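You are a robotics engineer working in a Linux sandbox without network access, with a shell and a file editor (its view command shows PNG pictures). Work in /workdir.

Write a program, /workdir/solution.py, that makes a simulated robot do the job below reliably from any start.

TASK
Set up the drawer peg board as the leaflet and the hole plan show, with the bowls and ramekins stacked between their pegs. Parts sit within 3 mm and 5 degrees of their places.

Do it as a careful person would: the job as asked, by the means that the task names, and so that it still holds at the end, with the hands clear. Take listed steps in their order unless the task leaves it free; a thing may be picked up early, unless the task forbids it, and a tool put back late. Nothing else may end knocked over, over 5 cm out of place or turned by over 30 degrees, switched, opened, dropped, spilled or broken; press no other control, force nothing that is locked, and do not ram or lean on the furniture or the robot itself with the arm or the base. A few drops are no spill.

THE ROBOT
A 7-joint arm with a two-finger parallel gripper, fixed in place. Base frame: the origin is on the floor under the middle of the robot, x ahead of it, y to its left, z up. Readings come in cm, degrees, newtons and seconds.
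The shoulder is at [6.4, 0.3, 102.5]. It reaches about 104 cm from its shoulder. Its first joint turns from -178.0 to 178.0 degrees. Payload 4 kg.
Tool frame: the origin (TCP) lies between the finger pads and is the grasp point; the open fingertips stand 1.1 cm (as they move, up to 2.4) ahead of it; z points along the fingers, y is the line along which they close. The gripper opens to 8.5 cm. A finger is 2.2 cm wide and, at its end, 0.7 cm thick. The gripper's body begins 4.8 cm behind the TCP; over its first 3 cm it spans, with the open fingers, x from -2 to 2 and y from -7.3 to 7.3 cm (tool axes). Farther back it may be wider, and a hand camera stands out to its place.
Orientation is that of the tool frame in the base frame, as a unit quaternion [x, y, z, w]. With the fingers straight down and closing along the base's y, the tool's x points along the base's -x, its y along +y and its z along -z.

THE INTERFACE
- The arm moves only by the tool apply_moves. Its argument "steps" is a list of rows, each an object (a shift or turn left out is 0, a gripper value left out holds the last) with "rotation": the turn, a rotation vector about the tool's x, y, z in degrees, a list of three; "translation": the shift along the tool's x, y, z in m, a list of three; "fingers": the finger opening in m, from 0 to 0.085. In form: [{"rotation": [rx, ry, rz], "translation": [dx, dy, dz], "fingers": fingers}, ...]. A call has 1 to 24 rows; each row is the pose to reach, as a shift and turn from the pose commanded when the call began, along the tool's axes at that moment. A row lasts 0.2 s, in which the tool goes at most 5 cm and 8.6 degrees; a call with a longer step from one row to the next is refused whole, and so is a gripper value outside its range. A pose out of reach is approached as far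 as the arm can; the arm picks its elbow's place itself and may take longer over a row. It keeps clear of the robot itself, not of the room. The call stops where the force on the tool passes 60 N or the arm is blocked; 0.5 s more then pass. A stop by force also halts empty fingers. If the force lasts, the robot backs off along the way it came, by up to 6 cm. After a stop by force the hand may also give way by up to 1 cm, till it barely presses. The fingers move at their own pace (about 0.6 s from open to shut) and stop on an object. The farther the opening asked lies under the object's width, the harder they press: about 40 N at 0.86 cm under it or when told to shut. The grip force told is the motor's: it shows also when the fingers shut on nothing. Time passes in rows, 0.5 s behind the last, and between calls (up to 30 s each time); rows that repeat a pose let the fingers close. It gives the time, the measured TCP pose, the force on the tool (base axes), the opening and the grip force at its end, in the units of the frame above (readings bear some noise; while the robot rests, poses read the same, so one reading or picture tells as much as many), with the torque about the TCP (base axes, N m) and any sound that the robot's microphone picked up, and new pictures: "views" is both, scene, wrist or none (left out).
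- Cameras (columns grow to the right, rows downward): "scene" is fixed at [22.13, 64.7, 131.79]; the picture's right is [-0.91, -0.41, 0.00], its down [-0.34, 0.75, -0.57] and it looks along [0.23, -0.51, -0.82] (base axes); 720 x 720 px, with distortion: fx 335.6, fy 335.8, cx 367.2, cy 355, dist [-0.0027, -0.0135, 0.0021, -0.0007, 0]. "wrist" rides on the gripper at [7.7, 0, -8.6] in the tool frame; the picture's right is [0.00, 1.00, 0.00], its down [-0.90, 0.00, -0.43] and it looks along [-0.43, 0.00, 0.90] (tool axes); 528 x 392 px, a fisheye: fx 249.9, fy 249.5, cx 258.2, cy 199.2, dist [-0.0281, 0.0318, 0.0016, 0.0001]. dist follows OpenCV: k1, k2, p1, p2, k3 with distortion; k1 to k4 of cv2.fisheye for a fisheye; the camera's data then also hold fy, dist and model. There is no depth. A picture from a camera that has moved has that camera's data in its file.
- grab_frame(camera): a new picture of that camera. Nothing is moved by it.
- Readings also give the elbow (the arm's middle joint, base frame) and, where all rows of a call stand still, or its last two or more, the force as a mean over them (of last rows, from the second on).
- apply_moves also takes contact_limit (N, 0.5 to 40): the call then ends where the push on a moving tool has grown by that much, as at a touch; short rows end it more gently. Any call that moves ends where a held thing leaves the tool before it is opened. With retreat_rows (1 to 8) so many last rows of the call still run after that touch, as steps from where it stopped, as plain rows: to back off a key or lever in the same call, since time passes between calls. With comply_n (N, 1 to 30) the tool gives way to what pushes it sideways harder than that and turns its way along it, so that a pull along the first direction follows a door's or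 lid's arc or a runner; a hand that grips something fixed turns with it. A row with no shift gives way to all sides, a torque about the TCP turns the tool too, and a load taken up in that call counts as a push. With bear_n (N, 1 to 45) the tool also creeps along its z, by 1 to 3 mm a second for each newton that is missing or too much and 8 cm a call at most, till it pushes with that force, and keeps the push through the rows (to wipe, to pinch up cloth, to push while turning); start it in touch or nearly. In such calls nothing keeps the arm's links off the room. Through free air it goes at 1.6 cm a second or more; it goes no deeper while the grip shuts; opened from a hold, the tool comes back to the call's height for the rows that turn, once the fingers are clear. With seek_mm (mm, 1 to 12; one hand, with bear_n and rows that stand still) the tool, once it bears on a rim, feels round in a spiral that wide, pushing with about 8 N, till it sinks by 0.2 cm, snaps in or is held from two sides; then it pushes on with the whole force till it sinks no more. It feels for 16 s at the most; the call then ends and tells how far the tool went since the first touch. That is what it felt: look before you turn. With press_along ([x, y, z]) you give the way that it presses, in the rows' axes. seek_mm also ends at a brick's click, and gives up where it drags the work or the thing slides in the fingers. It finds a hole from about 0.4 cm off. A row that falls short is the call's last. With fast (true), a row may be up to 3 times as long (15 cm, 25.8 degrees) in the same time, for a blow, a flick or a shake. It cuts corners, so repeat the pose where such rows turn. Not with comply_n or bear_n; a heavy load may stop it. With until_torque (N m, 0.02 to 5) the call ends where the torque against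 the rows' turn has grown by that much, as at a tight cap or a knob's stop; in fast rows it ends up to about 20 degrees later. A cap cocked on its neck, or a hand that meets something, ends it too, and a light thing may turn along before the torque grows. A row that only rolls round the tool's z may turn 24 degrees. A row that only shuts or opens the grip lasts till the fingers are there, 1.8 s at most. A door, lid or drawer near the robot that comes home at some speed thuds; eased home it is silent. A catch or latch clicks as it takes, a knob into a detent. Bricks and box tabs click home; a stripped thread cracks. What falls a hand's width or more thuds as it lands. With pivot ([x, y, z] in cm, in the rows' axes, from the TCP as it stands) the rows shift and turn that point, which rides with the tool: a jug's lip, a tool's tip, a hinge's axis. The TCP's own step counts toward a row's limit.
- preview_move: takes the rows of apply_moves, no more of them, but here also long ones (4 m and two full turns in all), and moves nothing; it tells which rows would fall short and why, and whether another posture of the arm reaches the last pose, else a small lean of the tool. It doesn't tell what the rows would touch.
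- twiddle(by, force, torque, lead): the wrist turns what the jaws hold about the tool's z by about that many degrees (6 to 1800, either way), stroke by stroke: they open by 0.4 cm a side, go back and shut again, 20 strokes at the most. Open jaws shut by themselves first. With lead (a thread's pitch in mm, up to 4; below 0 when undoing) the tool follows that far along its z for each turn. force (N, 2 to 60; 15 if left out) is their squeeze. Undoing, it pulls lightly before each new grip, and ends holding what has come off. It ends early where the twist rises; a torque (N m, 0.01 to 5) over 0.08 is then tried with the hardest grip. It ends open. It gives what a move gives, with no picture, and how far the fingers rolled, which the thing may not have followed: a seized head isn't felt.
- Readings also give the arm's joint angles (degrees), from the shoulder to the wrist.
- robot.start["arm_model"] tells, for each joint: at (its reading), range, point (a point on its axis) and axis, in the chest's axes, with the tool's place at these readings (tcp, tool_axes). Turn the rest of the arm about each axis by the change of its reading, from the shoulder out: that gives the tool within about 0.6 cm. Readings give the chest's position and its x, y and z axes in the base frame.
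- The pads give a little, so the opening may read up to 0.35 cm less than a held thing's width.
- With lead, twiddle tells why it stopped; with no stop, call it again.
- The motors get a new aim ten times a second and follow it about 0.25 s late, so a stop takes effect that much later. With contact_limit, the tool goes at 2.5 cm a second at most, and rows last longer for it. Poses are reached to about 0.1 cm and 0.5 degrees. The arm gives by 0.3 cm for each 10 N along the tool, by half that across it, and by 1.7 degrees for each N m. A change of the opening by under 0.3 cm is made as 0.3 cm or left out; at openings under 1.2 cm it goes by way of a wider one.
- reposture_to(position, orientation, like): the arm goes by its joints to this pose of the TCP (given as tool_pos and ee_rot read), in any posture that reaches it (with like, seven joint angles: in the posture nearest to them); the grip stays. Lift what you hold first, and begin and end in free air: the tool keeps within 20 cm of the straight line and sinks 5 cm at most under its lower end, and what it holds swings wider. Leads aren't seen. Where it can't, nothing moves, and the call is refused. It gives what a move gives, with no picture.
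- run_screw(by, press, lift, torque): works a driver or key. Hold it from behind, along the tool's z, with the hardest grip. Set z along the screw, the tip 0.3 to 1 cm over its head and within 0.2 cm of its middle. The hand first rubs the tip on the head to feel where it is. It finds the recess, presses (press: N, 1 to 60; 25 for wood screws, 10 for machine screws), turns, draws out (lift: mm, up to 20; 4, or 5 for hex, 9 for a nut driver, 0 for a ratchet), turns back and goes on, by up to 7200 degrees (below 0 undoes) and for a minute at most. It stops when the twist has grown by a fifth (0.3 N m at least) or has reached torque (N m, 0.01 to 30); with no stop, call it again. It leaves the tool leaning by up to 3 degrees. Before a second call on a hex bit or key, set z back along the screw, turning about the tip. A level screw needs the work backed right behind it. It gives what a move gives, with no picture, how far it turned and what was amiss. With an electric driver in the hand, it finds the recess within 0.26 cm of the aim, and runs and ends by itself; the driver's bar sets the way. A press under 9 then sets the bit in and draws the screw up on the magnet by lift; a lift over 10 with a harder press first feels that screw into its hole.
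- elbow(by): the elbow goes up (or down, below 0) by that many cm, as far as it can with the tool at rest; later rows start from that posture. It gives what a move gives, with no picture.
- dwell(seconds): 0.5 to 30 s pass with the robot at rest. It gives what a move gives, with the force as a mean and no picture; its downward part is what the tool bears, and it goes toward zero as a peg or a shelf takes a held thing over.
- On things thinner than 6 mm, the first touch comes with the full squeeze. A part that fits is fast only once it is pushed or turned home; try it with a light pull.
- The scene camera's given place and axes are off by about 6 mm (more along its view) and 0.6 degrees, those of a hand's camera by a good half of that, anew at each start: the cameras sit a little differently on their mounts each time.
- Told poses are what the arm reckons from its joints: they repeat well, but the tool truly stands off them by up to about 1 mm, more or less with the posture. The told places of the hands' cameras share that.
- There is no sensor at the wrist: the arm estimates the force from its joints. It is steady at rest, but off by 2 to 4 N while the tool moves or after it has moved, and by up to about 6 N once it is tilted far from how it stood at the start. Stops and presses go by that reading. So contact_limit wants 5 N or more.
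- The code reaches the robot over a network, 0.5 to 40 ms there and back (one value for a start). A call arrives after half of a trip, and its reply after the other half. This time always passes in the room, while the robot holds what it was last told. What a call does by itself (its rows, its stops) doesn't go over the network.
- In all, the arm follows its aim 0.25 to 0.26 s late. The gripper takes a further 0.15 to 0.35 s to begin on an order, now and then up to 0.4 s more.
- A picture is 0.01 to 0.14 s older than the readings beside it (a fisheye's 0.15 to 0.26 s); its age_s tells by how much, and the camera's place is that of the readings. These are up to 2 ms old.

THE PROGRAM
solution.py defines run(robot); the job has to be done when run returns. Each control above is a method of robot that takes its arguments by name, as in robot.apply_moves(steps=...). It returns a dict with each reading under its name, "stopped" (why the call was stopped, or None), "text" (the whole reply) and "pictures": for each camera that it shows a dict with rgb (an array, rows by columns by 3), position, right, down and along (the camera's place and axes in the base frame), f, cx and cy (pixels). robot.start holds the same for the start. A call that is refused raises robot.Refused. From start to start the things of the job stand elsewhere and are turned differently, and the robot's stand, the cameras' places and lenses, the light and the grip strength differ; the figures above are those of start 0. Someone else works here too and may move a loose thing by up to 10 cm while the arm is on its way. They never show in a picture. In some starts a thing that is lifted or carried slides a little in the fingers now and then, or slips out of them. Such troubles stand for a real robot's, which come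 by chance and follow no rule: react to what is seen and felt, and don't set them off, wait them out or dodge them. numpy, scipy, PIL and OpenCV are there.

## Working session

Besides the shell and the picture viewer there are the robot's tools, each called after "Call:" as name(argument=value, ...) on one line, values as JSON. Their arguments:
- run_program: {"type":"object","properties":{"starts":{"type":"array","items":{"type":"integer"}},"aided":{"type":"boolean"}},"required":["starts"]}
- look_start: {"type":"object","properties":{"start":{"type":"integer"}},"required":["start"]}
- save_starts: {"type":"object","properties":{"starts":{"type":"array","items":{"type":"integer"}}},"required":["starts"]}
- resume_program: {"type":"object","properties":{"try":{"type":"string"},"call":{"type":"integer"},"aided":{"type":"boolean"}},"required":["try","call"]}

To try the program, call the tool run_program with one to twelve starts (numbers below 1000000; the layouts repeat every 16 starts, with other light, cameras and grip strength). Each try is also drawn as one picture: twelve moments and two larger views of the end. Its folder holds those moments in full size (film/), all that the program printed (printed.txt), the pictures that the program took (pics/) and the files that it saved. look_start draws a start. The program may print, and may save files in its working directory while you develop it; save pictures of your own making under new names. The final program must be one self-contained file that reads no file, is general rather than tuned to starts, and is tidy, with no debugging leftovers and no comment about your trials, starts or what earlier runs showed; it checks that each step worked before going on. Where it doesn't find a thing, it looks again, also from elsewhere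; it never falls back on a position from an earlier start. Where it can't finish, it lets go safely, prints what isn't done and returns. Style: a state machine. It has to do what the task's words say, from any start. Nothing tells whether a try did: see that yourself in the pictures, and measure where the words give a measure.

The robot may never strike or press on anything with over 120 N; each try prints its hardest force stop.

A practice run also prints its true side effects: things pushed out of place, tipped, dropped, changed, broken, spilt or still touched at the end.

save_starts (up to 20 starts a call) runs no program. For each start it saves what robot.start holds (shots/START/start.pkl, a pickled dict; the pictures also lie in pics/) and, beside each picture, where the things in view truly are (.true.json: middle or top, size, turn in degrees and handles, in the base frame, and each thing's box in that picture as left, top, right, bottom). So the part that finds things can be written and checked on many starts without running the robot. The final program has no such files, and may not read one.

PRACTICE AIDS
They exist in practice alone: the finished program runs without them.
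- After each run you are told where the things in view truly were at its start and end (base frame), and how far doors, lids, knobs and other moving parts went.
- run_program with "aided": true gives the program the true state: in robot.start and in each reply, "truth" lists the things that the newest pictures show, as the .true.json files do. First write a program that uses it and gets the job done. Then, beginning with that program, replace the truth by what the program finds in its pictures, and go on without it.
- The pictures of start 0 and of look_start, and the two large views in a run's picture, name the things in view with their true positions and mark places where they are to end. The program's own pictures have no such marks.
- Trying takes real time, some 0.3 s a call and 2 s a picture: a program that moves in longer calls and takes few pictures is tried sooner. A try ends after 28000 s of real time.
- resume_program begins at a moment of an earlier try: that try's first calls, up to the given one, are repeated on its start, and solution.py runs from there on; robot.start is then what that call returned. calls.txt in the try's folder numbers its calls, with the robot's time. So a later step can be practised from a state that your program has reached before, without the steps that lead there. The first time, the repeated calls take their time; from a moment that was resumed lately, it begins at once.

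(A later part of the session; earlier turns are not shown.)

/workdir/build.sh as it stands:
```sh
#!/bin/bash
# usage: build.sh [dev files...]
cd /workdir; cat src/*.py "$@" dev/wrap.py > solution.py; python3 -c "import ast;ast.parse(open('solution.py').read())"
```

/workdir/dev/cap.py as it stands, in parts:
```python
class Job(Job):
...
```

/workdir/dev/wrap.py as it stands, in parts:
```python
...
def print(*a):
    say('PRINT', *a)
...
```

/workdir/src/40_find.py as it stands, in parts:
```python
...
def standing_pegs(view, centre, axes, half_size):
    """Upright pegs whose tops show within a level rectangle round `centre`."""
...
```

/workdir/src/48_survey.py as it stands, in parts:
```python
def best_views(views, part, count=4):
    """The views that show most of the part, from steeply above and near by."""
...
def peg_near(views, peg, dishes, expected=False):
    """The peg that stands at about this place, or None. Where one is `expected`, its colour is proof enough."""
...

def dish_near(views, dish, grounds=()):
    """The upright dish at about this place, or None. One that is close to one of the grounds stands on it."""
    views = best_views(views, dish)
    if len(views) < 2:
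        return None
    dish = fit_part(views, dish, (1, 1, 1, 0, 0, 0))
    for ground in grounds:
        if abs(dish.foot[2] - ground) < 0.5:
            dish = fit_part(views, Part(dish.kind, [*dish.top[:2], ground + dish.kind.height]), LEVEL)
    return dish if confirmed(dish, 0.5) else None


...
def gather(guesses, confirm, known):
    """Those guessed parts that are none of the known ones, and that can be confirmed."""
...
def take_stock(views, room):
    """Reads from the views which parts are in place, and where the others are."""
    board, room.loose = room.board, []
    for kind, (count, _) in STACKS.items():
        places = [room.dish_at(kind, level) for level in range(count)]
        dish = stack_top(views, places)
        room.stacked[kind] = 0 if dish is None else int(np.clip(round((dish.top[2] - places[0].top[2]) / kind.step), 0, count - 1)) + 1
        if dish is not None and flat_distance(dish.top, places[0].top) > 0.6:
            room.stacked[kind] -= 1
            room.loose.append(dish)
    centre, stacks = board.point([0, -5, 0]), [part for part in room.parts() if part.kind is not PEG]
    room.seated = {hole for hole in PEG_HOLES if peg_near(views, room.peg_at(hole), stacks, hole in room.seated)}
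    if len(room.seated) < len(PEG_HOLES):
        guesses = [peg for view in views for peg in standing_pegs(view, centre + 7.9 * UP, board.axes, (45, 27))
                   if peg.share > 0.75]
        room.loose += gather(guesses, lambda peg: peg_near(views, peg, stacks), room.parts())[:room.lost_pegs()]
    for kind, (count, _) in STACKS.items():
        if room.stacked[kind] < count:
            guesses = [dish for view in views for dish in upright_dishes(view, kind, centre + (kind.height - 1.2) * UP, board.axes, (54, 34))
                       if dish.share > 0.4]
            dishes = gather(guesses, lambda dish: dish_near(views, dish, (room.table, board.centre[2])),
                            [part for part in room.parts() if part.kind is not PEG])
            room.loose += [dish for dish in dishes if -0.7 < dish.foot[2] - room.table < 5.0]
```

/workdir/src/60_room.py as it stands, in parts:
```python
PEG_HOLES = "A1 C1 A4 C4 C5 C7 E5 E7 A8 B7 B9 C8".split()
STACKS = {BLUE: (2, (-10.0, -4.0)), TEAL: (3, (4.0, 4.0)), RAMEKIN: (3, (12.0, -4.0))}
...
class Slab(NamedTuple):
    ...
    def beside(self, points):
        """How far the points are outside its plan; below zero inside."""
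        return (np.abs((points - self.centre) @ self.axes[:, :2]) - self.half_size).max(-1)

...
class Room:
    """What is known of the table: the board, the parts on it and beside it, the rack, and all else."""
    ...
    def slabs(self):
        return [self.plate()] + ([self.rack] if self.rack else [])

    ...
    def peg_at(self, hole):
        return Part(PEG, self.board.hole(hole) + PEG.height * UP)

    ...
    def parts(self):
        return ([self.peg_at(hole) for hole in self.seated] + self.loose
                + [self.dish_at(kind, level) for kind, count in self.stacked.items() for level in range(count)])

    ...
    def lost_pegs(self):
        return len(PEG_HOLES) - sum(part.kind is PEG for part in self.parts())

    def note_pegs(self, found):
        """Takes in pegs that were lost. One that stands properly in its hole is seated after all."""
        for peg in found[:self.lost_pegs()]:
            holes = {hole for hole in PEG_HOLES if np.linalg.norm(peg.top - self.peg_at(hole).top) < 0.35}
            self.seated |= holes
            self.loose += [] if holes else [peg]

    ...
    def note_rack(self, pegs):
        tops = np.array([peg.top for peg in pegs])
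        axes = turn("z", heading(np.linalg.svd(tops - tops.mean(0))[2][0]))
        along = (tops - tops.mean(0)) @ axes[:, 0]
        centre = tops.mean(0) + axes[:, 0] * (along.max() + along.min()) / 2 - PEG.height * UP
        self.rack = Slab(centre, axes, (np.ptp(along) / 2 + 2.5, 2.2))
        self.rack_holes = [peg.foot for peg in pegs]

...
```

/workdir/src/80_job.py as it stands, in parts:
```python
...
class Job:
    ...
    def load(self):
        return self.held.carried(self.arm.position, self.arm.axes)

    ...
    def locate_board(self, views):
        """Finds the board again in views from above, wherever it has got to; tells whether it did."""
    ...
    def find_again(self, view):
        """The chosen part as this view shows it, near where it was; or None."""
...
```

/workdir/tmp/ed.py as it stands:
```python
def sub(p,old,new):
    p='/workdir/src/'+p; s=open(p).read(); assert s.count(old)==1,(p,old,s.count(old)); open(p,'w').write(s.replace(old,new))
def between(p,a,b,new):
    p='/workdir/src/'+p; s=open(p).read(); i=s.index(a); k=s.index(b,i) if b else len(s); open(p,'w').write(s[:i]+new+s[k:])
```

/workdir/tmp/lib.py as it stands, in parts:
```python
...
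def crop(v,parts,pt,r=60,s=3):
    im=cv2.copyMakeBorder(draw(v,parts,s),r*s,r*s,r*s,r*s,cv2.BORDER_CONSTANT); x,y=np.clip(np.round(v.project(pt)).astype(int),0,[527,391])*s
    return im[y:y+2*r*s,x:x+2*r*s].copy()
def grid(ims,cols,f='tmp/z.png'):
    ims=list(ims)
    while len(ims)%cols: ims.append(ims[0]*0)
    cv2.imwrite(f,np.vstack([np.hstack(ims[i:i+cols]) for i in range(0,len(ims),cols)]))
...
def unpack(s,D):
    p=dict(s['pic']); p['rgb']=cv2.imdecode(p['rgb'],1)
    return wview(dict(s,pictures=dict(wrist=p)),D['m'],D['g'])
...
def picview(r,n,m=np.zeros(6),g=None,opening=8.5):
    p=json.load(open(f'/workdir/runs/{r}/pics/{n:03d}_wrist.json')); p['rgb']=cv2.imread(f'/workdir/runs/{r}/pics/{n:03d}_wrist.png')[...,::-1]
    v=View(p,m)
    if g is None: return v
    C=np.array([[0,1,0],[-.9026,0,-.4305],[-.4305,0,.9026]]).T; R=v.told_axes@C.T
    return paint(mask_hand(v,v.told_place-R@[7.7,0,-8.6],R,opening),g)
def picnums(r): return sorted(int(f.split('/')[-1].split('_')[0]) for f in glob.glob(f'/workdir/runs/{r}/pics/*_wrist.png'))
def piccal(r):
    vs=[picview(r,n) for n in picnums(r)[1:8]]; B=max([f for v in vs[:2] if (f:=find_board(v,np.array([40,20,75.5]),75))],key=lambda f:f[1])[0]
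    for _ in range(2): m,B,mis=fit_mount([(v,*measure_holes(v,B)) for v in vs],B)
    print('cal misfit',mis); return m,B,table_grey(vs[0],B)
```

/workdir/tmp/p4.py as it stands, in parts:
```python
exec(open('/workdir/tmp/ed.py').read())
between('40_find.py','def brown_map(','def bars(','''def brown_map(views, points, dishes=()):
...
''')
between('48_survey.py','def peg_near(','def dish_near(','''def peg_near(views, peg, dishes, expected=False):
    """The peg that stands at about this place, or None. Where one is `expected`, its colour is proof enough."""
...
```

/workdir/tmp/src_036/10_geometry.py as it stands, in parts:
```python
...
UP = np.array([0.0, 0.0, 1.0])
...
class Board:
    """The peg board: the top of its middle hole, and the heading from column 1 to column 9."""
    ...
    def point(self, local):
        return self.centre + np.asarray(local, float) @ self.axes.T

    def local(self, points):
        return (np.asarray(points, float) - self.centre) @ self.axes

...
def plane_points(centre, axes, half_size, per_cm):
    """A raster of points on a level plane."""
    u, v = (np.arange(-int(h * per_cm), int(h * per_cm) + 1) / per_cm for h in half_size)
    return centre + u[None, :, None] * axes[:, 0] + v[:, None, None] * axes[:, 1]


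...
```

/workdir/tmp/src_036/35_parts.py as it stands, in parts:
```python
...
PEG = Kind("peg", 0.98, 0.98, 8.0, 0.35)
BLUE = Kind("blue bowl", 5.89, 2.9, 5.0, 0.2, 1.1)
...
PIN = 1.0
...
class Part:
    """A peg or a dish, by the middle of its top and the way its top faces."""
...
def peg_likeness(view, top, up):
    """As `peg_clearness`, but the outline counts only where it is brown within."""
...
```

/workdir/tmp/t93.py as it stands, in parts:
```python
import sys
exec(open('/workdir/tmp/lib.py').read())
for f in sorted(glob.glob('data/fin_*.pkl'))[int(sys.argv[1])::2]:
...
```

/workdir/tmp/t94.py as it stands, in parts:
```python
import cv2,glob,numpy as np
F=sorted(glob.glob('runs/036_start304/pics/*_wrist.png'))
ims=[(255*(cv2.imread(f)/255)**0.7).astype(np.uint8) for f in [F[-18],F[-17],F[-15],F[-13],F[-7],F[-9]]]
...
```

View /workdir/tmp/z.png

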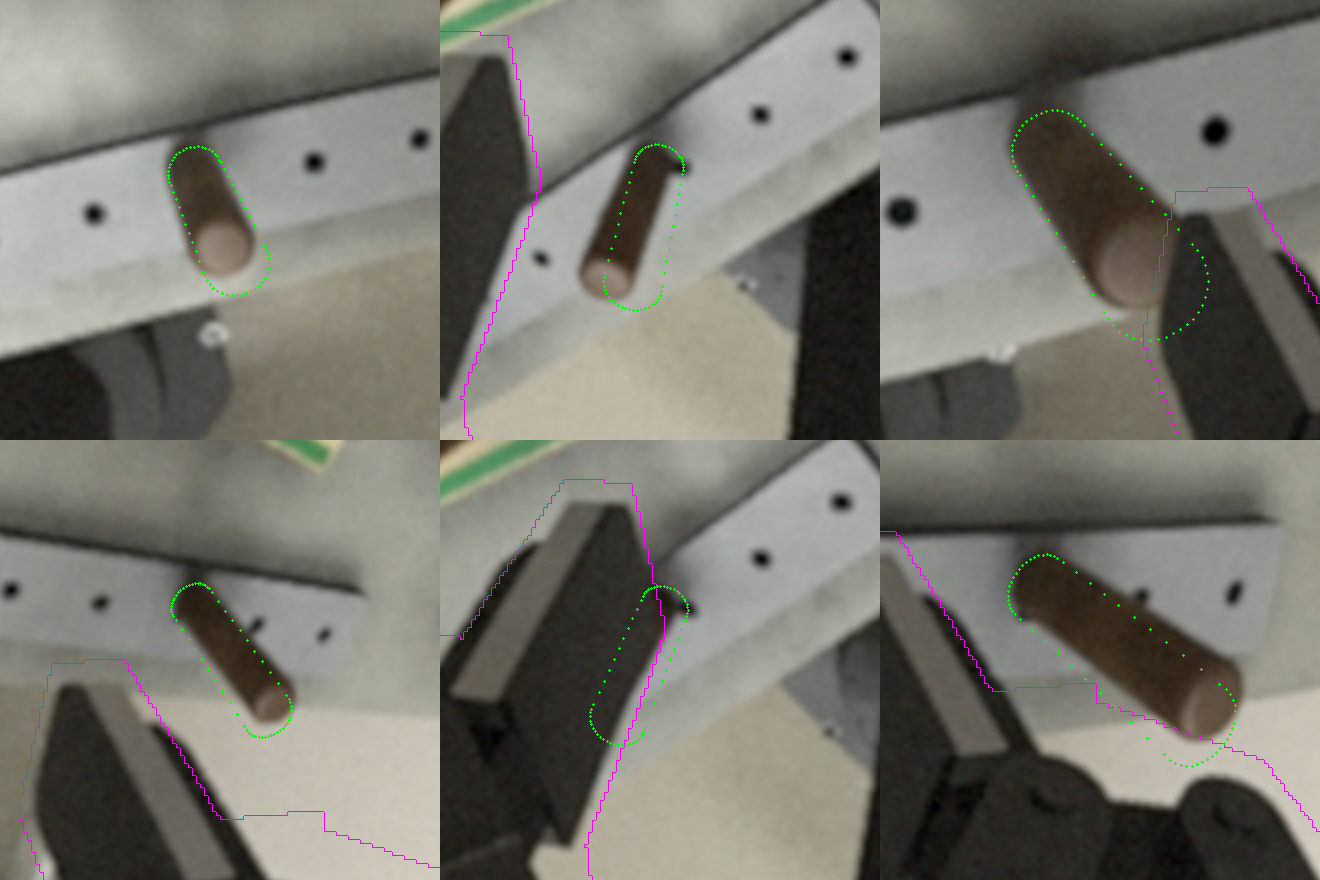

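```bash
cd /workdir; cat > tmp/p5.py <<'E'
exec(open('/workdir/tmp/ed.py').read())
sub('48_survey.py','''def dish_near(''','''def standing_near(views, guess, room, dishes):
    """The peg that stands near a guessed one: in a hole or, after a fall, balanced on its pin. Or None."""
    raised = room.rack is None or min(slab.beside(guess.top) for slab in room.slabs()) < 0.8
    feet = room.board.centre[2] - 0.08 + np.array([0.0, PIN]) if raised else [room.table + PIN]
    tops = np.concatenate([plane_points(np.array([*guess.top[:2], foot + PEG.height]), np.eye(3), (1.2, 1.2), 5).reshape(-1, 3)
                           for foot in feet])
    marks = sum((peg_likeness(view, tops, UP) for view in best_views(views, guess, 5)), np.zeros(len(tops)))
    return peg_near(views, Part(PEG, tops[marks.argmax()]), dishes)


def dish_near(''')
between('48_survey.py','    if len(room.seated) < len(PEG_HOLES):\n','    for kind, (count, _) in STACKS.items():\n        if room.stacked[kind] < count','''    for height in (PEG.height - 0.1, PEG.height + PIN):
        if room.lost_pegs() > 0:
            guesses = [peg for view in views for peg in standing_pegs(view, centre + height * UP, board.axes, (45, 27))
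                       if peg.share > 0.75]
            room.note_pegs(gather(guesses, lambda peg: standing_near(views, peg, room, stacks), room.parts()))
''')
E
python3 tmp/p5.py; cat > tmp/t95.py <<'E'
exec(open('/workdir/tmp/lib.py').read())
r='036_start304'; N=picnums(r); m,B,g=piccal(r)
j=Job.__new__(Job); j.room=room=Room(B); j.mount=m
v1=[picview(r,n,m,g) for n in N[7+1:7+13]]; take_stock(v1,room); room.note_rack([p for p in room.loose if p.kind is PEG]); del v1
print(B.local(np.array(room.rack_holes))[:,2])
for first in (295,328,358,391,426):
    k=N.index(first); v2=[picview(r,n,m,g) for n in N[k:k+12]]; room.seated=set(PEG_HOLES)
    log=[]; dbg=lambda *a: log.append(a)
    t=time.time(); take_stock(v2,room); print('lost',room.lost_pegs(),round(time.time()-t),[B.local(p.top) for p in room.loose if p.kind is PEG])
    for a in log[12:]: print('  ',B.local(a[1]),*a[2:])
P=[p for p in room.loose if p.kind is PEG][0]; j.part=P
for n in (352,354,355,381,382,384): print(n,(f:=j.find_again(picview(r,n,m,g,3.4))) and (f.top-P.top,f.share))
E
python3 tmp/t95.py & cat > tmp/t96.py <<'E'
exec(open('/workdir/tmp/lib.py').read())
for f in sorted(glob.glob('data/fin_*.pkl')):
    D=pickle.load(open(f,'rb')); G=D['groups'][0]
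    views=[unpack(s,D) for s in G['shots']]
    j=Job.__new__(Job); j.room=room=Room(Board(D['c'],D['y'])); j.mount=D['m']
    j.locate_board(best_views(views,Part(BLUE,room.board.centre)))
    t=time.time(); take_stock(views,room)
    z=[room.board.local(p.top)[2] for p in room.loose if p.kind is PEG]
    print(f[9:-4],''.join(p.kind.name[0] for p in room.loose),np.round([min(z),np.mean(z),max(z)],2),round(time.time()-t))
E
python3 tmp/t96.py > tmp/o1.txt; wait; cat tmp/o1.txt
```

```text
cal misfit 0.19879871864129656
[-0.06 -0.07 -0.1  -0.06 -0.06 -0.08 -0.14 -0.19 -0.11 -0.05 -0.21 -0.06]
lost 0 17 [array([ 15.07, -18.37,   8.88])]
   [ 15.09 -18.41   8.92] [ 0.02  0.04 -0.04] False 1.0 0.9972912930211407 [1.   1.   1.   0.68 0.34]
lost 0 20 [array([ 15.04, -18.4 ,   8.88])]
   [ 15.13 -18.48   8.92] [ 0.02  0.12 -0.04] False 1.0 0.9984698351482205 [1. 1. 1.]
lost 0 19 [array([ 15.07, -18.38,   8.87])]
   [ 15.08 -18.41   8.92] [ 0.02  0.02 -0.05] False 0.9937524363632214 0.9855378176800239 [1.   0.82 1.   0.93 0.  ]
   [15.9  -4.03  7.92] [ 0.22 -0.12  0.12] False 0.9881836602470766 0.9927330912483479 [0.95 0.73 1.   0.77 0.95]
lost 0 16 [array([ 15.04, -18.4 ,   8.86])]
   [ 15.07 -18.38   8.92] [-0.03  0.02 -0.06] False 1.0 0.9993668875081847 [1.   0.73 0.56 1.  ]
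lost 0 19 [array([ 15.09, -18.4 ,   8.88])]
   [ 15.15 -18.54   8.92] [ 0.09  0.13 -0.04] False 1.0 1.0 [1.   0.91 1.   1.  ]
352 (array([-0.01,  0.02,  0.  ]), 0.9242424242424243)
354 None
355 None
381 None
382 None
384 None
021_start208 ppppppppppppbbtttrrr [7.93 7.97 7.99] 18
021_start209 ppppppppppppbbtttrrr [7.83 7.92 7.99] 21
021_start212 ppppppppppppbbtttrrr [7.88 7.94 7.99] 19
021_start215 ppppppppppppbbtttrrr [7.95 7.98 8.02] 14
021_start217 ppppppppppppbbtttrrr [7.87 7.92 7.95] 10
021_start219 ppppppppppppbbtttrrr [7.88 7.91 7.95] 18
021_start223 ppppppppppppbbtttrrr [7.91 7.95 8.  ] 17
036_start300 ppppppppppppbbtttrrr [7.87 7.94 8.03] 10
036_start306 ppppppppppppbbtttrrr [7.89 7.97 8.04] 18
036_start308 ppppppppppppbbtttrrr [7.86 7.94 8.03] 18
036_start311 ppppppppppppbbtttrrr [7.92 7.95 7.98] 18
```

```bash
cd /workdir; cat > tmp/t95.py <<'E'
exec(open('/workdir/tmp/lib.py').read())
r='036_start304'; N=picnums(r); m,B,g=piccal(r)
j=Job.__new__(Job); j.room=room=Room(B); j.mount=m
for n in N[N.index(348):N.index(382)]: print(n,B.local(picview(r,n).place).round(),end='; ')
k=N.index(358); v2=[picview(r,n,m,g) for n in N[k:k+12]]
dbg=print
for h in ('B9','A8','B7'): peg_near(v2,room.peg_at(h),[],True)
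P=Part(PEG,B.point([15.07,-18.38,8.88])); j.part=P
for n in (352,377,379): print(n,(f:=j.find_again(picview(r,n,m,g,3.4))) and (f.top-P.top,f.share))
P=room.peg_at('B9'); grid([crop(v,[P],P.middle,55,3) for v in best_views(v2,P,6)],6)
E
python3 tmp/t95.py
```

```text
cal misfit 0.19879871864129656
348 [ 16. -11.  20.]; 352 [-11. -15.  33.]; 354 [-40. -19.  33.]; 355 [-36. -15.  33.]; 357 [-35.  -7.  33.]; 358 [-31.  -4.  33.]; 360 [-2. -4. 33.]; 361 [ 3. -4. 33.]; 363 [29. -5. 33.]; 364 [33. -7. 33.]; 366 [ 31. -11.  33.]; 367 [ 35. -13.  33.]; 369 [ 11. -15.  33.]; 372 [ 15. -11.  20.]; 375 [ -5. -11.  30.]; 377 [-34. -14.  30.]; 379 [-30. -11.  30.]; 381 [-29.  -3.  30.];    peg near [57.14 22.42 83.54] [ 0.14 -0.05  0.04] True 0.9877134732485553 0.9927329540594712 [0.95 0.73 1.   0.82 0.95]
   peg near [51.64 23.74 83.54] [ 0.08 -0.04 -0.03] True 0.9985614669913819 1.0 [0.91 0.91 0.22 1.   1.  ]
   peg near [52.95 29.24 83.54] [ 0.05 -0.02 -0.02] True 0.985026735473875 0.9999781147813079 [1.   0.91 0.91 1.   0.95]
352 (array([-0.02, -0.01,  0.  ]), 0.9090909090909092)
377 None
379 None
```

```bash
cd /workdir; n=$(grep -n "halted: the arm fell short" runs/036_start311/log.txt | head -1 | cut -d: -f1); sed -n "$((n-12)),$((n+16))p" runs/036_start311/log.txt | cut -c1-260; n=$(grep -n "halted: the arm fell short" runs/036_start308/log.txt | head -1 | cut -d: -f1); sed -n "$((n-8)),$((n+4))p" runs/036_start308/log.txt | cut -c1-260
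```

```text
  [1294] apply_ n=9 t=2637.1 p=[56.95, 52.49, 82.92] F=[1.4, -0.8, -0.1] op=3.43 q=[66, 67, 41, 43, -21, 66, -58]   
  [1295] apply_ n=2 t=2638.7 p=[56.97, 52.47, 82.96] F=[1.6, -1.0, 0.2] op=1.95 q=[66, 67, 41, 43, -21, 66, -58]   
  [1296] apply_ n=4 t=2640.2 p=[56.93, 52.42, 84.43] F=[0.4, -1.2, -1.7] op=1.95 q=[66, 66, 41, 43, -21, 68, -58]   
  [1297] apply_ n=5 t=2641.9 p=[56.82, 52.29, 95.34] F=[0.1, -0.3, -0.5] op=1.95 q=[62, 62, 41, 30, -19, 83, -58]   
## CARRY ('peg', 'C1')
  [1298] preview_move {'stopped': None, 'text': 'every row is in reach', 'every row is in reach': ''}
  [1299] apply_ n=5 t=2644.1 p=[50.55, 55.7, 95.36] F=[0.8, 0.2, -1.3] op=1.95 q=[70, 51, 35, 54, -18, 63, -26]   
  [1300] apply_ n=5 t=2646.0 p=[43.63, 59.49, 95.29] F=[1.5, 0.3, 0.6] op=1.95 q=[68, 44, 21, 64, -18, 54, 8]   
  [1301] apply_ n=11 t=2648.9 p=[34.61, 64.4, 95.25] F=[0.6, 0.3, 0.0] op=1.95 q=[61, 47, 2, 55, -17, 62, 50] PIC  
   load [ 0.09 -0.04  0.01] [-0.15 -2.87 -0.06] [[0.36 0.82 0.68]] top [34.57 64.34 95.88] lean 2.56 []
## INSERT ('peg', 'C1')
  [1302] apply_ n=8 t=2651.4 p=[34.87, 65.15, 89.75] F=[0.3, 0.7, 26.2] op=1.95 q=[59, 49, 0, 65, -22, 48, 57] PIC  
   halted: the arm fell short
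   setback INSERT ('peg', 'C1') -> RECOVER call 1302
## RECOVER ('peg', 'C1')
  [1303] apply_ n=5 t=2653.3 p=[34.72, 64.72, 92.51] F=[0.7, -0.9, -0.6] op=1.95 q=[59, 48, 0, 61, -20, 55, 54]   
   halted: the arm fell short
   setback RECOVER ('peg', 'C1') -> RECOVER call 1303
## RECOVER ('peg', 'C1')
  [1304] apply_ n=4 t=2654.9 p=[34.75, 64.72, 95.1] F=[-1.6, -0.7, -2.0] op=1.95 q=[59, 46, 1, 58, -20, 58, 52]   
  [1305] preview_move {'stopped': None, 'text': 'every row is in reach', 'every row is in reach': ''}
  [1306] apply_ n=15 t=2659.0 p=[31.51, 33.57, 105.97] F=[-0.1, 0.1, -0.4] op=1.95 q=[68, 16, 21, 86, -6, 79, 7]   
  [1307] repost n=0 t=2660.9 p=[31.49, 33.61, 105.94] F=[0.5, -1.2, -0.5] op=1.95 q=[53, 16, 1, 86, 0, 79, 1]   
## CARRY ('peg', 'C1')
  [1308] preview_move {'stopped': None, 'text': 'every row is in reach', 'every row is in reach': ''}
  [1309] apply_ n=18 t=2665.7 p=[34.5, 64.28, 95.12] F=[1.9, -0.7, -0.3] op=1.95 q=[55, 45, -13, 63, -2, 52, 27] PIC  
   board 8 10 [-0.03 -0.01  0.11] 0.02 0.14
   load [-0.05  0.05 -0.  ] [0.32 1.52 0.13] [[0.64 0.   1.  ]] top [34.51 64.15 95.74] lean 1.77 []
## INSERT ('peg', 'C1')
  [1158] apply_ n=5 t=2335.7 p=[24.71, 55.48, 94.8] F=[-0.7, -1.6, 1.1] op=2.0 q=[55, 44, -30, 64, 18, 74, 80]   
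## CARRY ('peg', 'C1')
  [1159] preview_move {'stopped': None, 'text': 'every row is in reach', 'every row is in reach': ''}
  [1160] apply_ n=13 t=2339.5 p=[30.49, 60.99, 94.96] F=[0.5, -0.9, 0.9] op=2.0 q=[62, 51, -16, 47, 11, 79, 32] PIC  
   board 9 13 [-0.04 -0.06  0.03] -0.02 0.42
   load [0.03 0.07 0.  ] [ 0.72 -0.81  0.05] [[0.64 1.   1.  ]] top [30.51 61.1  95.79] lean 0.64 []
## INSERT ('peg', 'C1')
  [1161] apply_ n=8 t=2342.5 p=[31.1, 61.47, 88.9] F=[2.2, 0.0, 22.0] op=1.96 q=[61, 52, -15, 56, 12, 66, 30] PIC  
   halted: the arm fell short
   setback INSERT ('peg', 'C1') -> RECOVER call 1161
## RECOVER ('peg', 'C1')
  [1162] apply_ n=5 t=2344.3 p=[30.6, 61.25, 92.91] F=[-1.2, -1.1, -0.4] op=1.96 q=[61, 51, -16, 50, 11, 74, 31]   
   halted: the arm fell short
```

```bash
cd /workdir; rm -f runs/01[0-8]*/log.pkl; ./build.sh; cp -r src tmp/src_038
```

```text
(no output)
```

Call:
run_program(starts=[320,325,329,330,333])

```text
start 320: the program ran to its end; ended at 884 s after 483 calls; force stops 0; side effects: none; picture: runs/038_start320/film.png
truly, at the start (base frame, cm): drawer peg board middle [51.8, 38.1, 74.7], turned -58.0 degrees; drawer peg middle [17.5, 41.8, 78.9], turned -46.0 degrees; drawer peg middle [20.4, 38.8, 78.9], turned -46.0 degrees; drawer peg middle [23.3, 35.8, 78.9], turned -46.0 degrees; drawer peg middle [26.2, 32.8, 78.9], turned -46.0 degrees; drawer peg middle [29.1, 29.8, 78.9], turned -46.0 degrees; drawer peg middle [32.1, 26.7, 78.9], turned -46.0 degrees; drawer peg middle [35.0, 23.7, 78.9], turned -46.0 degrees; drawer peg middle [37.9, 20.7, 78.9], turned -46.0 degrees; drawer peg middle [40.8, 17.7, 78.9], turned -46.0 degrees; drawer peg middle [43.7, 14.7, 78.9], turned -46.0 degrees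; drawer peg middle [46.7, 11.6, 78.9], turned -46.0 degrees; drawer peg middle [49.6, 8.6, 78.9], turned -46.0 degrees; blue dessert bowl middle [25.5, 51.4, 76.6], turned -45.0 degrees; blue dessert bowl middle [35.2, 61.2, 76.6], turned -46.0 degrees; teal dip bowl middle [64.0, 12.4, 76.0], turned -45.0 degrees
truly, at the end (base frame, cm): drawer peg board middle [51.8, 38.1, 74.7], turned -58.0 degrees; drawer peg middle [58.4, 28.0, 79.0], turned -149.0 degrees; drawer peg middle [57.1, 22.5, 79.0], turned -129.0 degrees; drawer peg middle [36.9, 47.6, 79.0], turned -78.0 degrees; drawer peg middle [43.7, 51.9, 79.0], turned -117.0 degrees; drawer peg middle [52.8, 29.3, 79.0], turned -66.0 degrees; drawer peg middle [43.1, 37.5, 79.0], turned 15.0 degrees; drawer peg middle [49.9, 41.7, 79.0], turned 21.0 degrees; drawer peg middle [52.1, 38.2, 79.0], turned 88.0 degrees; drawer peg middle [56.3, 31.4, 79.0], turned 18.0 degrees; drawer peg middle [58.8, 42.4, 79.0], turned -6.0 degrees; drawer peg middle [63.1, 35.6, 79.0], turned 0.0 degrees; drawer peg middle [51.6, 23.8, 79.0], turned -26.0 degrees; blue dessert bowl middle [43.4, 44.6, 78.1], turned -37.0 degrees; blue dessert bowl middle [43.4, 44.6, 79.2], turned -79.0 degrees; teal dip bowl middle [57.6, 37.0, 77.5], turned 110.0 degrees
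b0:-4,-1,-3 b1:10,14,-3 b1:3,-2,-2 t0:-10,7,-1 t1:11,-6,1 t2:20,-8,5 t2:1,-1,9 r0:-1,7,-2 r1:1,3,4 r2:9,-5,11
b1:2,-1,-3 t2:0,-1,7 r2:11,-5,12
PRINT The peg board is set up.

start 325: the program ran to its end; ended at 954 s after 530 calls; force stops 0; side effects: none; picture: runs/038_start325/film.png
truly, at the start (base frame, cm): drawer peg board middle [39.6, 38.5, 74.7], turned -48.0 degrees; drawer peg middle [9.0, 46.8, 78.9], turned -45.0 degrees; drawer peg middle [12.0, 43.8, 78.9], turned -45.0 degrees; drawer peg middle [14.9, 40.8, 78.9], turned -45.0 degrees; drawer peg middle [17.9, 37.9, 78.9], turned -45.0 degrees; drawer peg middle [20.9, 34.9, 78.9], turned -45.0 degrees; drawer peg middle [23.8, 31.9, 78.9], turned -45.0 degrees; drawer peg middle [26.8, 28.9, 78.9], turned -45.0 degrees; drawer peg middle [29.7, 25.9, 78.9], turned -45.0 degrees; drawer peg middle [32.7, 23.0, 78.9], turned -45.0 degrees; drawer peg middle [35.7, 20.0, 78.9], turned -45.0 degrees; drawer peg middle [38.6, 17.0, 78.9], turned -45.0 degrees; drawer peg middle [41.6, 14.0, 78.9], turned -45.0 degrees; blue dessert bowl middle [15.6, 55.3, 76.6], turned -46.0 degrees; blue dessert bowl middle [25.7, 65.2, 76.6], turned -50.0 degrees; teal dip bowl middle [52.7, 15.0, 76.0], turned -46.0 degrees
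truly, at the end (base frame, cm): drawer peg board middle [39.6, 38.5, 74.7], turned -48.0 degrees; drawer peg middle [47.4, 24.0, 79.0], turned -105.0 degrees; drawer peg middle [42.1, 30.0, 79.0], turned -116.0 degrees; drawer peg middle [29.2, 50.7, 79.0], turned -82.0 degrees; drawer peg middle [23.2, 45.4, 79.0], turned -77.0 degrees; drawer peg middle [47.7, 29.7, 79.0], turned -11.0 degrees; drawer peg middle [31.1, 36.4, 79.0], turned -110.0 degrees; drawer peg middle [37.1, 41.7, 79.0], turned -103.0 degrees; drawer peg middle [39.8, 38.7, 79.0], turned 83.0 degrees; drawer peg middle [45.0, 32.7, 79.0], turned 15.0 degrees; drawer peg middle [45.8, 44.0, 79.0], turned 22.0 degrees; drawer peg middle [51.1, 38.0, 79.0], turned 28.0 degrees; drawer peg middle [41.7, 24.4, 79.0], turned -26.0 degrees; blue dessert bowl middle [30.2, 43.5, 78.1], turned 80.0 degrees; blue dessert bowl middle [30.2, 43.5, 79.2], turned -140.0 degrees; teal dip bowl middle [45.5, 38.4, 77.5], turned 173.0 degrees
   setback CHOOSE ('peg', 'C8') -> SURVEY call 212
b0:5,3,-2 b1:25,1,-2 b1:8,3,-1 t0:-1,12,-4 t1:18,-0,2 t1:11,1,1 t2:22,4,7 t2:7,3,6 r0:-1,1,-8 r1:4,9,5
r2:2,8,10 b1:8,3,-2 t2:7,3,5 r2:3,8,10
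PRINT The peg board is set up.

start 329: the program ran to its end; ended at 920 s after 506 calls; force stops 0; side effects: none; picture: runs/038_start329/film.png
truly, at the start (base frame, cm): drawer peg board middle [50.9, 46.2, 74.7], turned -43.0 degrees; drawer peg middle [24.8, 41.9, 78.9], turned -41.0 degrees; drawer peg middle [28.0, 39.1, 78.9], turned -41.0 degrees; drawer peg middle [31.2, 36.4, 78.9], turned -41.0 degrees; drawer peg middle [34.4, 33.6, 78.9], turned -41.0 degrees; drawer peg middle [37.5, 30.9, 78.9], turned -41.0 degrees; drawer peg middle [40.7, 28.2, 78.9], turned -41.0 degrees; drawer peg middle [43.9, 25.4, 78.9], turned -41.0 degrees; drawer peg middle [47.1, 22.7, 78.9], turned -41.0 degrees; drawer peg middle [50.3, 19.9, 78.9], turned -41.0 degrees; drawer peg middle [53.5, 17.2, 78.9], turned -41.0 degrees; drawer peg middle [56.6, 14.5, 78.9], turned -41.0 degrees; drawer peg middle [59.8, 11.7, 78.9], turned -41.0 degrees; blue dessert bowl middle [25.5, 58.7, 76.6], turned -45.0 degrees; blue dessert bowl middle [37.8, 72.0, 76.6], turned -47.0 degrees; teal dip bowl middle [64.8, 20.6, 76.0], turned -47.0 degrees
truly, at the end (base frame, cm): drawer peg board middle [50.9, 46.2, 74.7], turned -43.0 degrees; drawer peg middle [33.9, 51.4, 79.0], turned -104.0 degrees; drawer peg middle [39.3, 57.3, 79.0], turned -99.0 degrees; drawer peg middle [56.5, 52.3, 79.0], turned -49.0 degrees; drawer peg middle [42.7, 43.2, 79.0], turned 17.0 degrees; drawer peg middle [48.1, 49.2, 79.0], turned 22.0 degrees; drawer peg middle [51.0, 46.4, 79.0], turned -33.0 degrees; drawer peg middle [56.9, 40.9, 79.0], turned 17.0 degrees; drawer peg middle [62.3, 46.8, 79.0], turned 37.0 degrees; drawer peg middle [54.4, 32.4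, 79.0], turned -3.0 degrees; drawer peg middle [54.2, 38.0, 79.0], turned 1.0 degrees; drawer peg middle [60.0, 32.6, 79.0], turned 6.0 degrees; drawer peg middle [59.9, 38.2, 79.0], turned -66.0 degrees; blue dessert bowl middle [41.0, 50.2, 78.1], turned -24.0 degrees; blue dessert bowl middle [41.0, 50.1, 79.2], turned -96.0 degrees; teal dip bowl middle [56.7, 46.6, 77.5], turned 26.0 degrees
   slid blue bowl 0.19 262
   setback GRASP ('teal bowl', 1) -> SURVEY call 322
   slid ramekin 0.18 462
b0:0,-6,-2 b1:8,-14,-1 b1:5,-10,-1 t0:4,0,0 b1:6,-11,-1 t0:4,-0,-1 t1:3,15,3 t1:3,-9,2 t2:8,6,4 r0:7,7,5
r1:9,-5,8 r2:13,7,14 b1:6,-12,1 t2:6,7,11 r2:13,7,10
PRINT The peg board is set up.

start 330: the program ran to its end; ended at 936 s after 514 calls; force stops 0; side effects: none; picture: runs/038_start330/film.png
truly, at the start (base frame, cm): drawer peg board middle [57.8, 5.6, 74.7], turned -89.0 degrees; drawer peg middle [36.4, 32.9, 78.9], turned -90.0 degrees; drawer peg middle [36.4, 28.7, 78.9], turned -90.0 degrees; drawer peg middle [36.4, 24.5, 78.9], turned -90.0 degrees; drawer peg middle [36.4, 20.3, 78.9], turned -90.0 degrees; drawer peg middle [36.4, 16.1, 78.9], turned -90.0 degrees; drawer peg middle [36.5, 11.9, 78.9], turned -90.0 degrees; drawer peg middle [36.5, 7.7, 78.9], turned -90.0 degrees; drawer peg middle [36.5, 3.5, 78.9], turned -90.0 degrees; drawer peg middle [36.5, -0.7, 78.9], turned -90.0 degrees; drawer peg middle [36.6, -4.9, 78.9], turned -90.0 degrees; drawer peg middle [36.6, -9.1, 78.9], turned -90.0 degrees; drawer peg middle [36.6, -13.3, 78.9], turned -90.0 degrees; blue dessert bowl middle [47.2, 32.3, 76.6], turned -84.0 degrees; blue dessert bowl middle [67.1, 35.4, 76.6], turned -91.0 degrees; teal dip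 bowl middle [47.8, -20.2, 76.0], turned -86.0 degrees
truly, at the end (base frame, cm): drawer peg board middle [57.8, 5.6, 74.7], turned -89.0 degrees; drawer peg middle [58.2, -6.4, 79.0], turned 163.0 degrees; drawer peg middle [54.2, -10.5, 79.0], turned -178.0 degrees; drawer peg middle [58.0, 21.6, 79.0], turned -144.0 degrees; drawer peg middle [50.0, 21.5, 79.0], turned -124.0 degrees; drawer peg middle [54.2, -2.4, 79.0], turned -118.0 degrees; drawer peg middle [58.1, 9.6, 79.0], turned -126.0 degrees; drawer peg middle [50.1, 9.5, 79.0], turned -149.0 degrees; drawer peg middle [58.1, 5.5, 79.0], turned -96.0 degrees; drawer peg middle [58.2, -2.5, 79.0], turned -29.0 degrees; drawer peg middle [66.1, 5.7, 79.0], turned -21.0 degrees; drawer peg middle [66.1, -2.3, 79.0], turned -43.0 degrees; drawer peg middle [50.2, -6.5, 79.0], turned -82.0 degrees; blue dessert bowl middle [53.9, 15.6, 78.1], turned 104.0 degrees; blue dessert bowl middle [53.9, 15.5, 79.2], turned 179.0 degrees; teal dip bowl middle [62.1, 1.6, 77.5], turned 89.0 degrees
   slid blue bowl 0.23 247
   slid blue bowl 0.33 276
b0:-11,-9,-2 b1:-2,-18,-1 b1:2,-10,-1 t0:-2,-4,-2 t1:17,1,2 t1:-2,3,1 t2:25,-3,6 t2:3,-0,7 r0:-5,5,2 r1:-4,-3,4
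r2:4,1,9 b1:1,-10,-1 t2:4,-1,4 r2:5,1,9
PRINT The peg board is set up.

start 333: the program ran to its end; ended at 949 s after 522 calls; force stops 0; side effects: none; picture: runs/038_start333/film.png
truly, at the start (base frame, cm): drawer peg board middle [47.4, 34.7, 74.7], turned -42.0 degrees; drawer peg middle [17.4, 34.9, 78.9], turned -42.0 degrees; drawer peg middle [20.5, 32.1, 78.9], turned -42.0 degrees; drawer peg middle [23.6, 29.3, 78.9], turned -42.0 degrees; drawer peg middle [26.7, 26.5, 78.9], turned -42.0 degrees; drawer peg middle [29.8, 23.7, 78.9], turned -42.0 degrees; drawer peg middle [33.0, 20.9, 78.9], turned -42.0 degrees; drawer peg middle [36.1, 18.0, 78.9], turned -42.0 degrees; drawer peg middle [39.2, 15.2, 78.9], turned -42.0 degrees; drawer peg middle [42.3, 12.4, 78.9], turned -42.0 degrees; drawer peg middle [45.4, 9.6, 78.9], turned -42.0 degrees; drawer peg middle [48.5, 6.8, 78.9], turned -42.0 degrees; drawer peg middle [51.7, 4.0, 78.9], turned -42.0 degrees; blue dessert bowl middle [21.9, 48.1, 76.6], turned -45.0 degrees; blue dessert bowl middle [32.5, 58.7, 76.6], turned -45.0 degrees; teal dip bowl middle [60.7, 10.1, 76.0], turned -36.0 degrees
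truly, at the end (base frame, cm): drawer peg board middle [47.4, 34.7, 74.7], turned -42.0 degrees; drawer peg middle [56.5, 26.9, 79.0], turned -141.0 degrees; drawer peg middle [35.7, 45.7, 79.0], turned -75.0 degrees; drawer peg middle [30.3, 39.7, 79.0], turned -98.0 degrees; drawer peg middle [53.0, 40.9, 79.0], turned -61.0 degrees; drawer peg middle [39.2, 31.7, 79.0], turned 21.0 degrees; drawer peg middle [44.6, 37.6, 79.0], turned 28.0 degrees; drawer peg middle [47.6, 34.9, 79.0], turned -26.0 degrees; drawer peg middle [53.5, 29.6, 79.0], turned -4.0 degrees; drawer peg middle [58.9, 35.5, 79.0], turned 2.0 degrees; drawer peg middle [51.1, 20.9, 79.0], turned -8.0 degrees; drawer peg middle [50.8, 26.6, 79.0], turned 11.0 degrees; drawer peg middle [56.8, 21.2, 79.0], turned -30.0 degrees; blue dessert bowl middle [37.5, 38.6, 78.1], turned 158.0 degrees; blue dessert bowl middle [37.5, 38.6, 79.2], turned -109.0 degrees; teal dip bowl middle [53.2, 35.1, 77.5], turned 136.0 degrees
b0:12,-13,-3 b0:12,-11,-1 b0:9,-3,-2 b1:26,-6,-2 b1:6,-4,0 t0:2,-11,-5 t1:20,-14,3 t1:7,-13,5 t2:29,-9,7 t2:9,-6,6
r0:3,5,5 r1:1,-4,11 r2:8,3,12 b1:5,-5,1 t2:8,-6,8 r2:8,3,14
PRINT The peg board is set up.
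```

```bash
cd /workdir; grep -E "peg near|^survey" runs/038_start325/log.txt | sed -n 13,32p | cut -c1-170; grep -B14 "setback GRASP" runs/038_start329/log.txt | cut -c1-200; ls runs/038_start333 runs/038_start333/film
```

```text
   peg near [17.71 37.86 83.41] [ 0.2  -0.   -0.01] False 0.98 0.98 [1.   0.82]
   peg near [ 9.05 46.78 83.41] [0.02 0.02 0.02] False 1.0 0.98 [0.91 0.95 0.95 1.   0.64]
   peg near [35.73 20.01 83.41] [ 0.   -0.01  0.02] False 1.0 1.0 [1.   0.82 0.91]
   peg near [41.62 14.02 83.41] [0.   0.01 0.02] False 0.99 0.99 [1.   0.68 0.86 0.73 0.67]
   peg near [38.66 17.   83.41] [0.02 0.01 0.03] False 0.99 1.0 [1.   0.91 0.77 0.   0.  ]
   peg near [29.76 25.97 83.41] [ 0.03 -0.02  0.05] False 1.0 1.0 [0.73 0.95 0.   0.   0.68]
   peg near [14.96 40.85 83.41] [0.01 0.01 0.01] False 0.95 1.0 [0.68 0.82 1.  ]
   peg near [20.89 34.86 84.41] [ 0.03  0.03 -0.2 ] False 1.0 1.0 [1.   0.23 0.  ]
   peg near [32.73 22.98 83.41] [ 0.03 -0.01  0.05] False 0.94 1.0 [0.68 0.86 0.86 0.   0.  ]
   peg near [12.03 43.81 83.41] [0.01 0.01 0.03] False 1.0 1.0 [0.77 0.95 0.86 0.95]
   peg near [26.85 28.92 83.41] [-0.02 -0.    0.02] False 1.0 1.0 [0.82 0.86 0.11 0.  ]
   peg near [12.21 43.74 83.41] [-0.16  0.08  0.03] False 1.0 1.0 [0.77 1.   0.86 0.95]
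   peg near [23.86 31.91 83.41] [ 0.   -0.01  0.02] False 1.0 1.0 [0.86 0.86 0.45 0.  ]
   peg near [ 9.23 46.74 83.41] [-0.15  0.06  0.02] False 1.0 0.98 [0.91 0.95 0.95 1.   0.64]
   peg near [20.92 34.94 84.41] [-0.01 -0.04 -0.26] False 1.0 1.0 [1.   0.23 0.  ]
   peg near [15.41 40.53 84.41] [-0.31  0.24 -0.28] False 1.0 0.87 [0.68 0.41 0.44]
survey: seated 0 stacked [0, 0, 0] loose PPPPPPPPPPPBBTTTRRR
   peg near [23.23 45.37 83.47] [0.02 0.02 0.08] True 1.0 1.0 [1.   0.77 1.   1.   0.68]
   peg near [29.22 50.67 83.47] [0.01 0.06 0.07] True 0.97 1.0 [1.   0.77 1.   1.   0.95]
   peg near [31.18 36.38 83.47] [0.01 0.03 0.1 ] True 1.0 1.0 [1.   0.91 0.86 0.82 0.91]
   placed 0 [0.04 0.   0.  ] [1.] []
## CHOOSE ('teal bowl', 0)
## APPROACH ('teal bowl', 1)
  [315] preview_move {'stopped': None, 'text': 'every row is in reach', 'every row is in reach': ''}
  [316] apply_ n=16 t=584.5 p=[70.86, 29.82, 88.01] F=[-1.1, -2.0, -0.5] op=2.59 q=[26, 44, 3, 82, -7, 21, 96] PIC  
   found [-0.02  0.04  0.  ] (array([0.96]), array([76.8 , 32.64, 77.8 ]), [])
  [317] apply_ n=13 t=587.6 p=[70.6, 29.77, 82.02] F=[-1.6, -2.9, -0.3] op=2.59 q=[26, 49, 2, 85, -6, 13, 96]   
  [318] apply_ n=5 t=589.1 p=[70.59, 29.78, 82.01] F=[-1.5, -2.9, -0.4] op=2.59 q=[26, 49, 2, 85, -6, 13, 96] PIC  
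   found [ 0.04 -0.    0.  ] (array([0.9]), array([76.84, 32.64, 77.8 ]), [])
## GRASP ('teal bowl', 1)
  [319] apply_ n=9 t=591.5 p=[72.34, 30.56, 79.06] F=[-1.6, -2.8, 0.9] op=2.59 q=[25, 54, 2, 81, -6, 12, 96]   
  [320] apply_ n=2 t=592.9 p=[72.36, 30.55, 79.14] F=[-1.7, -2.5, 0.4] op=0.0 q=[25, 54, 2, 81, -6, 12, 95]   
  [321] apply_ n=2 t=594.2 p=[72.36, 30.55, 79.14] F=[-1.7, -2.6, 0.5] op=2.59 q=[25, 54, 2, 81, -6, 12, 95]   
  [322] apply_ n=6 t=595.9 p=[70.9, 29.81, 88.03] F=[-1.3, -2.1, -0.1] op=2.59 q=[27, 44, 4, 82, -8, 21, 96]   
   setback GRASP ('teal bowl', 1) -> SURVEY call 322
runs/038_start333:
calls.txt
film
film.png
log.pkl
log.txt
pics
printed.txt
solution.py

runs/038_start333/film:
00_0s.png
01_45s.png
02_65s.png
03_121s.png
04_171s.png
05_238s.png
06_298s.png
07_411s.png
08_573s.png
09_747s.png
10_829s.png
11_949s.png
```

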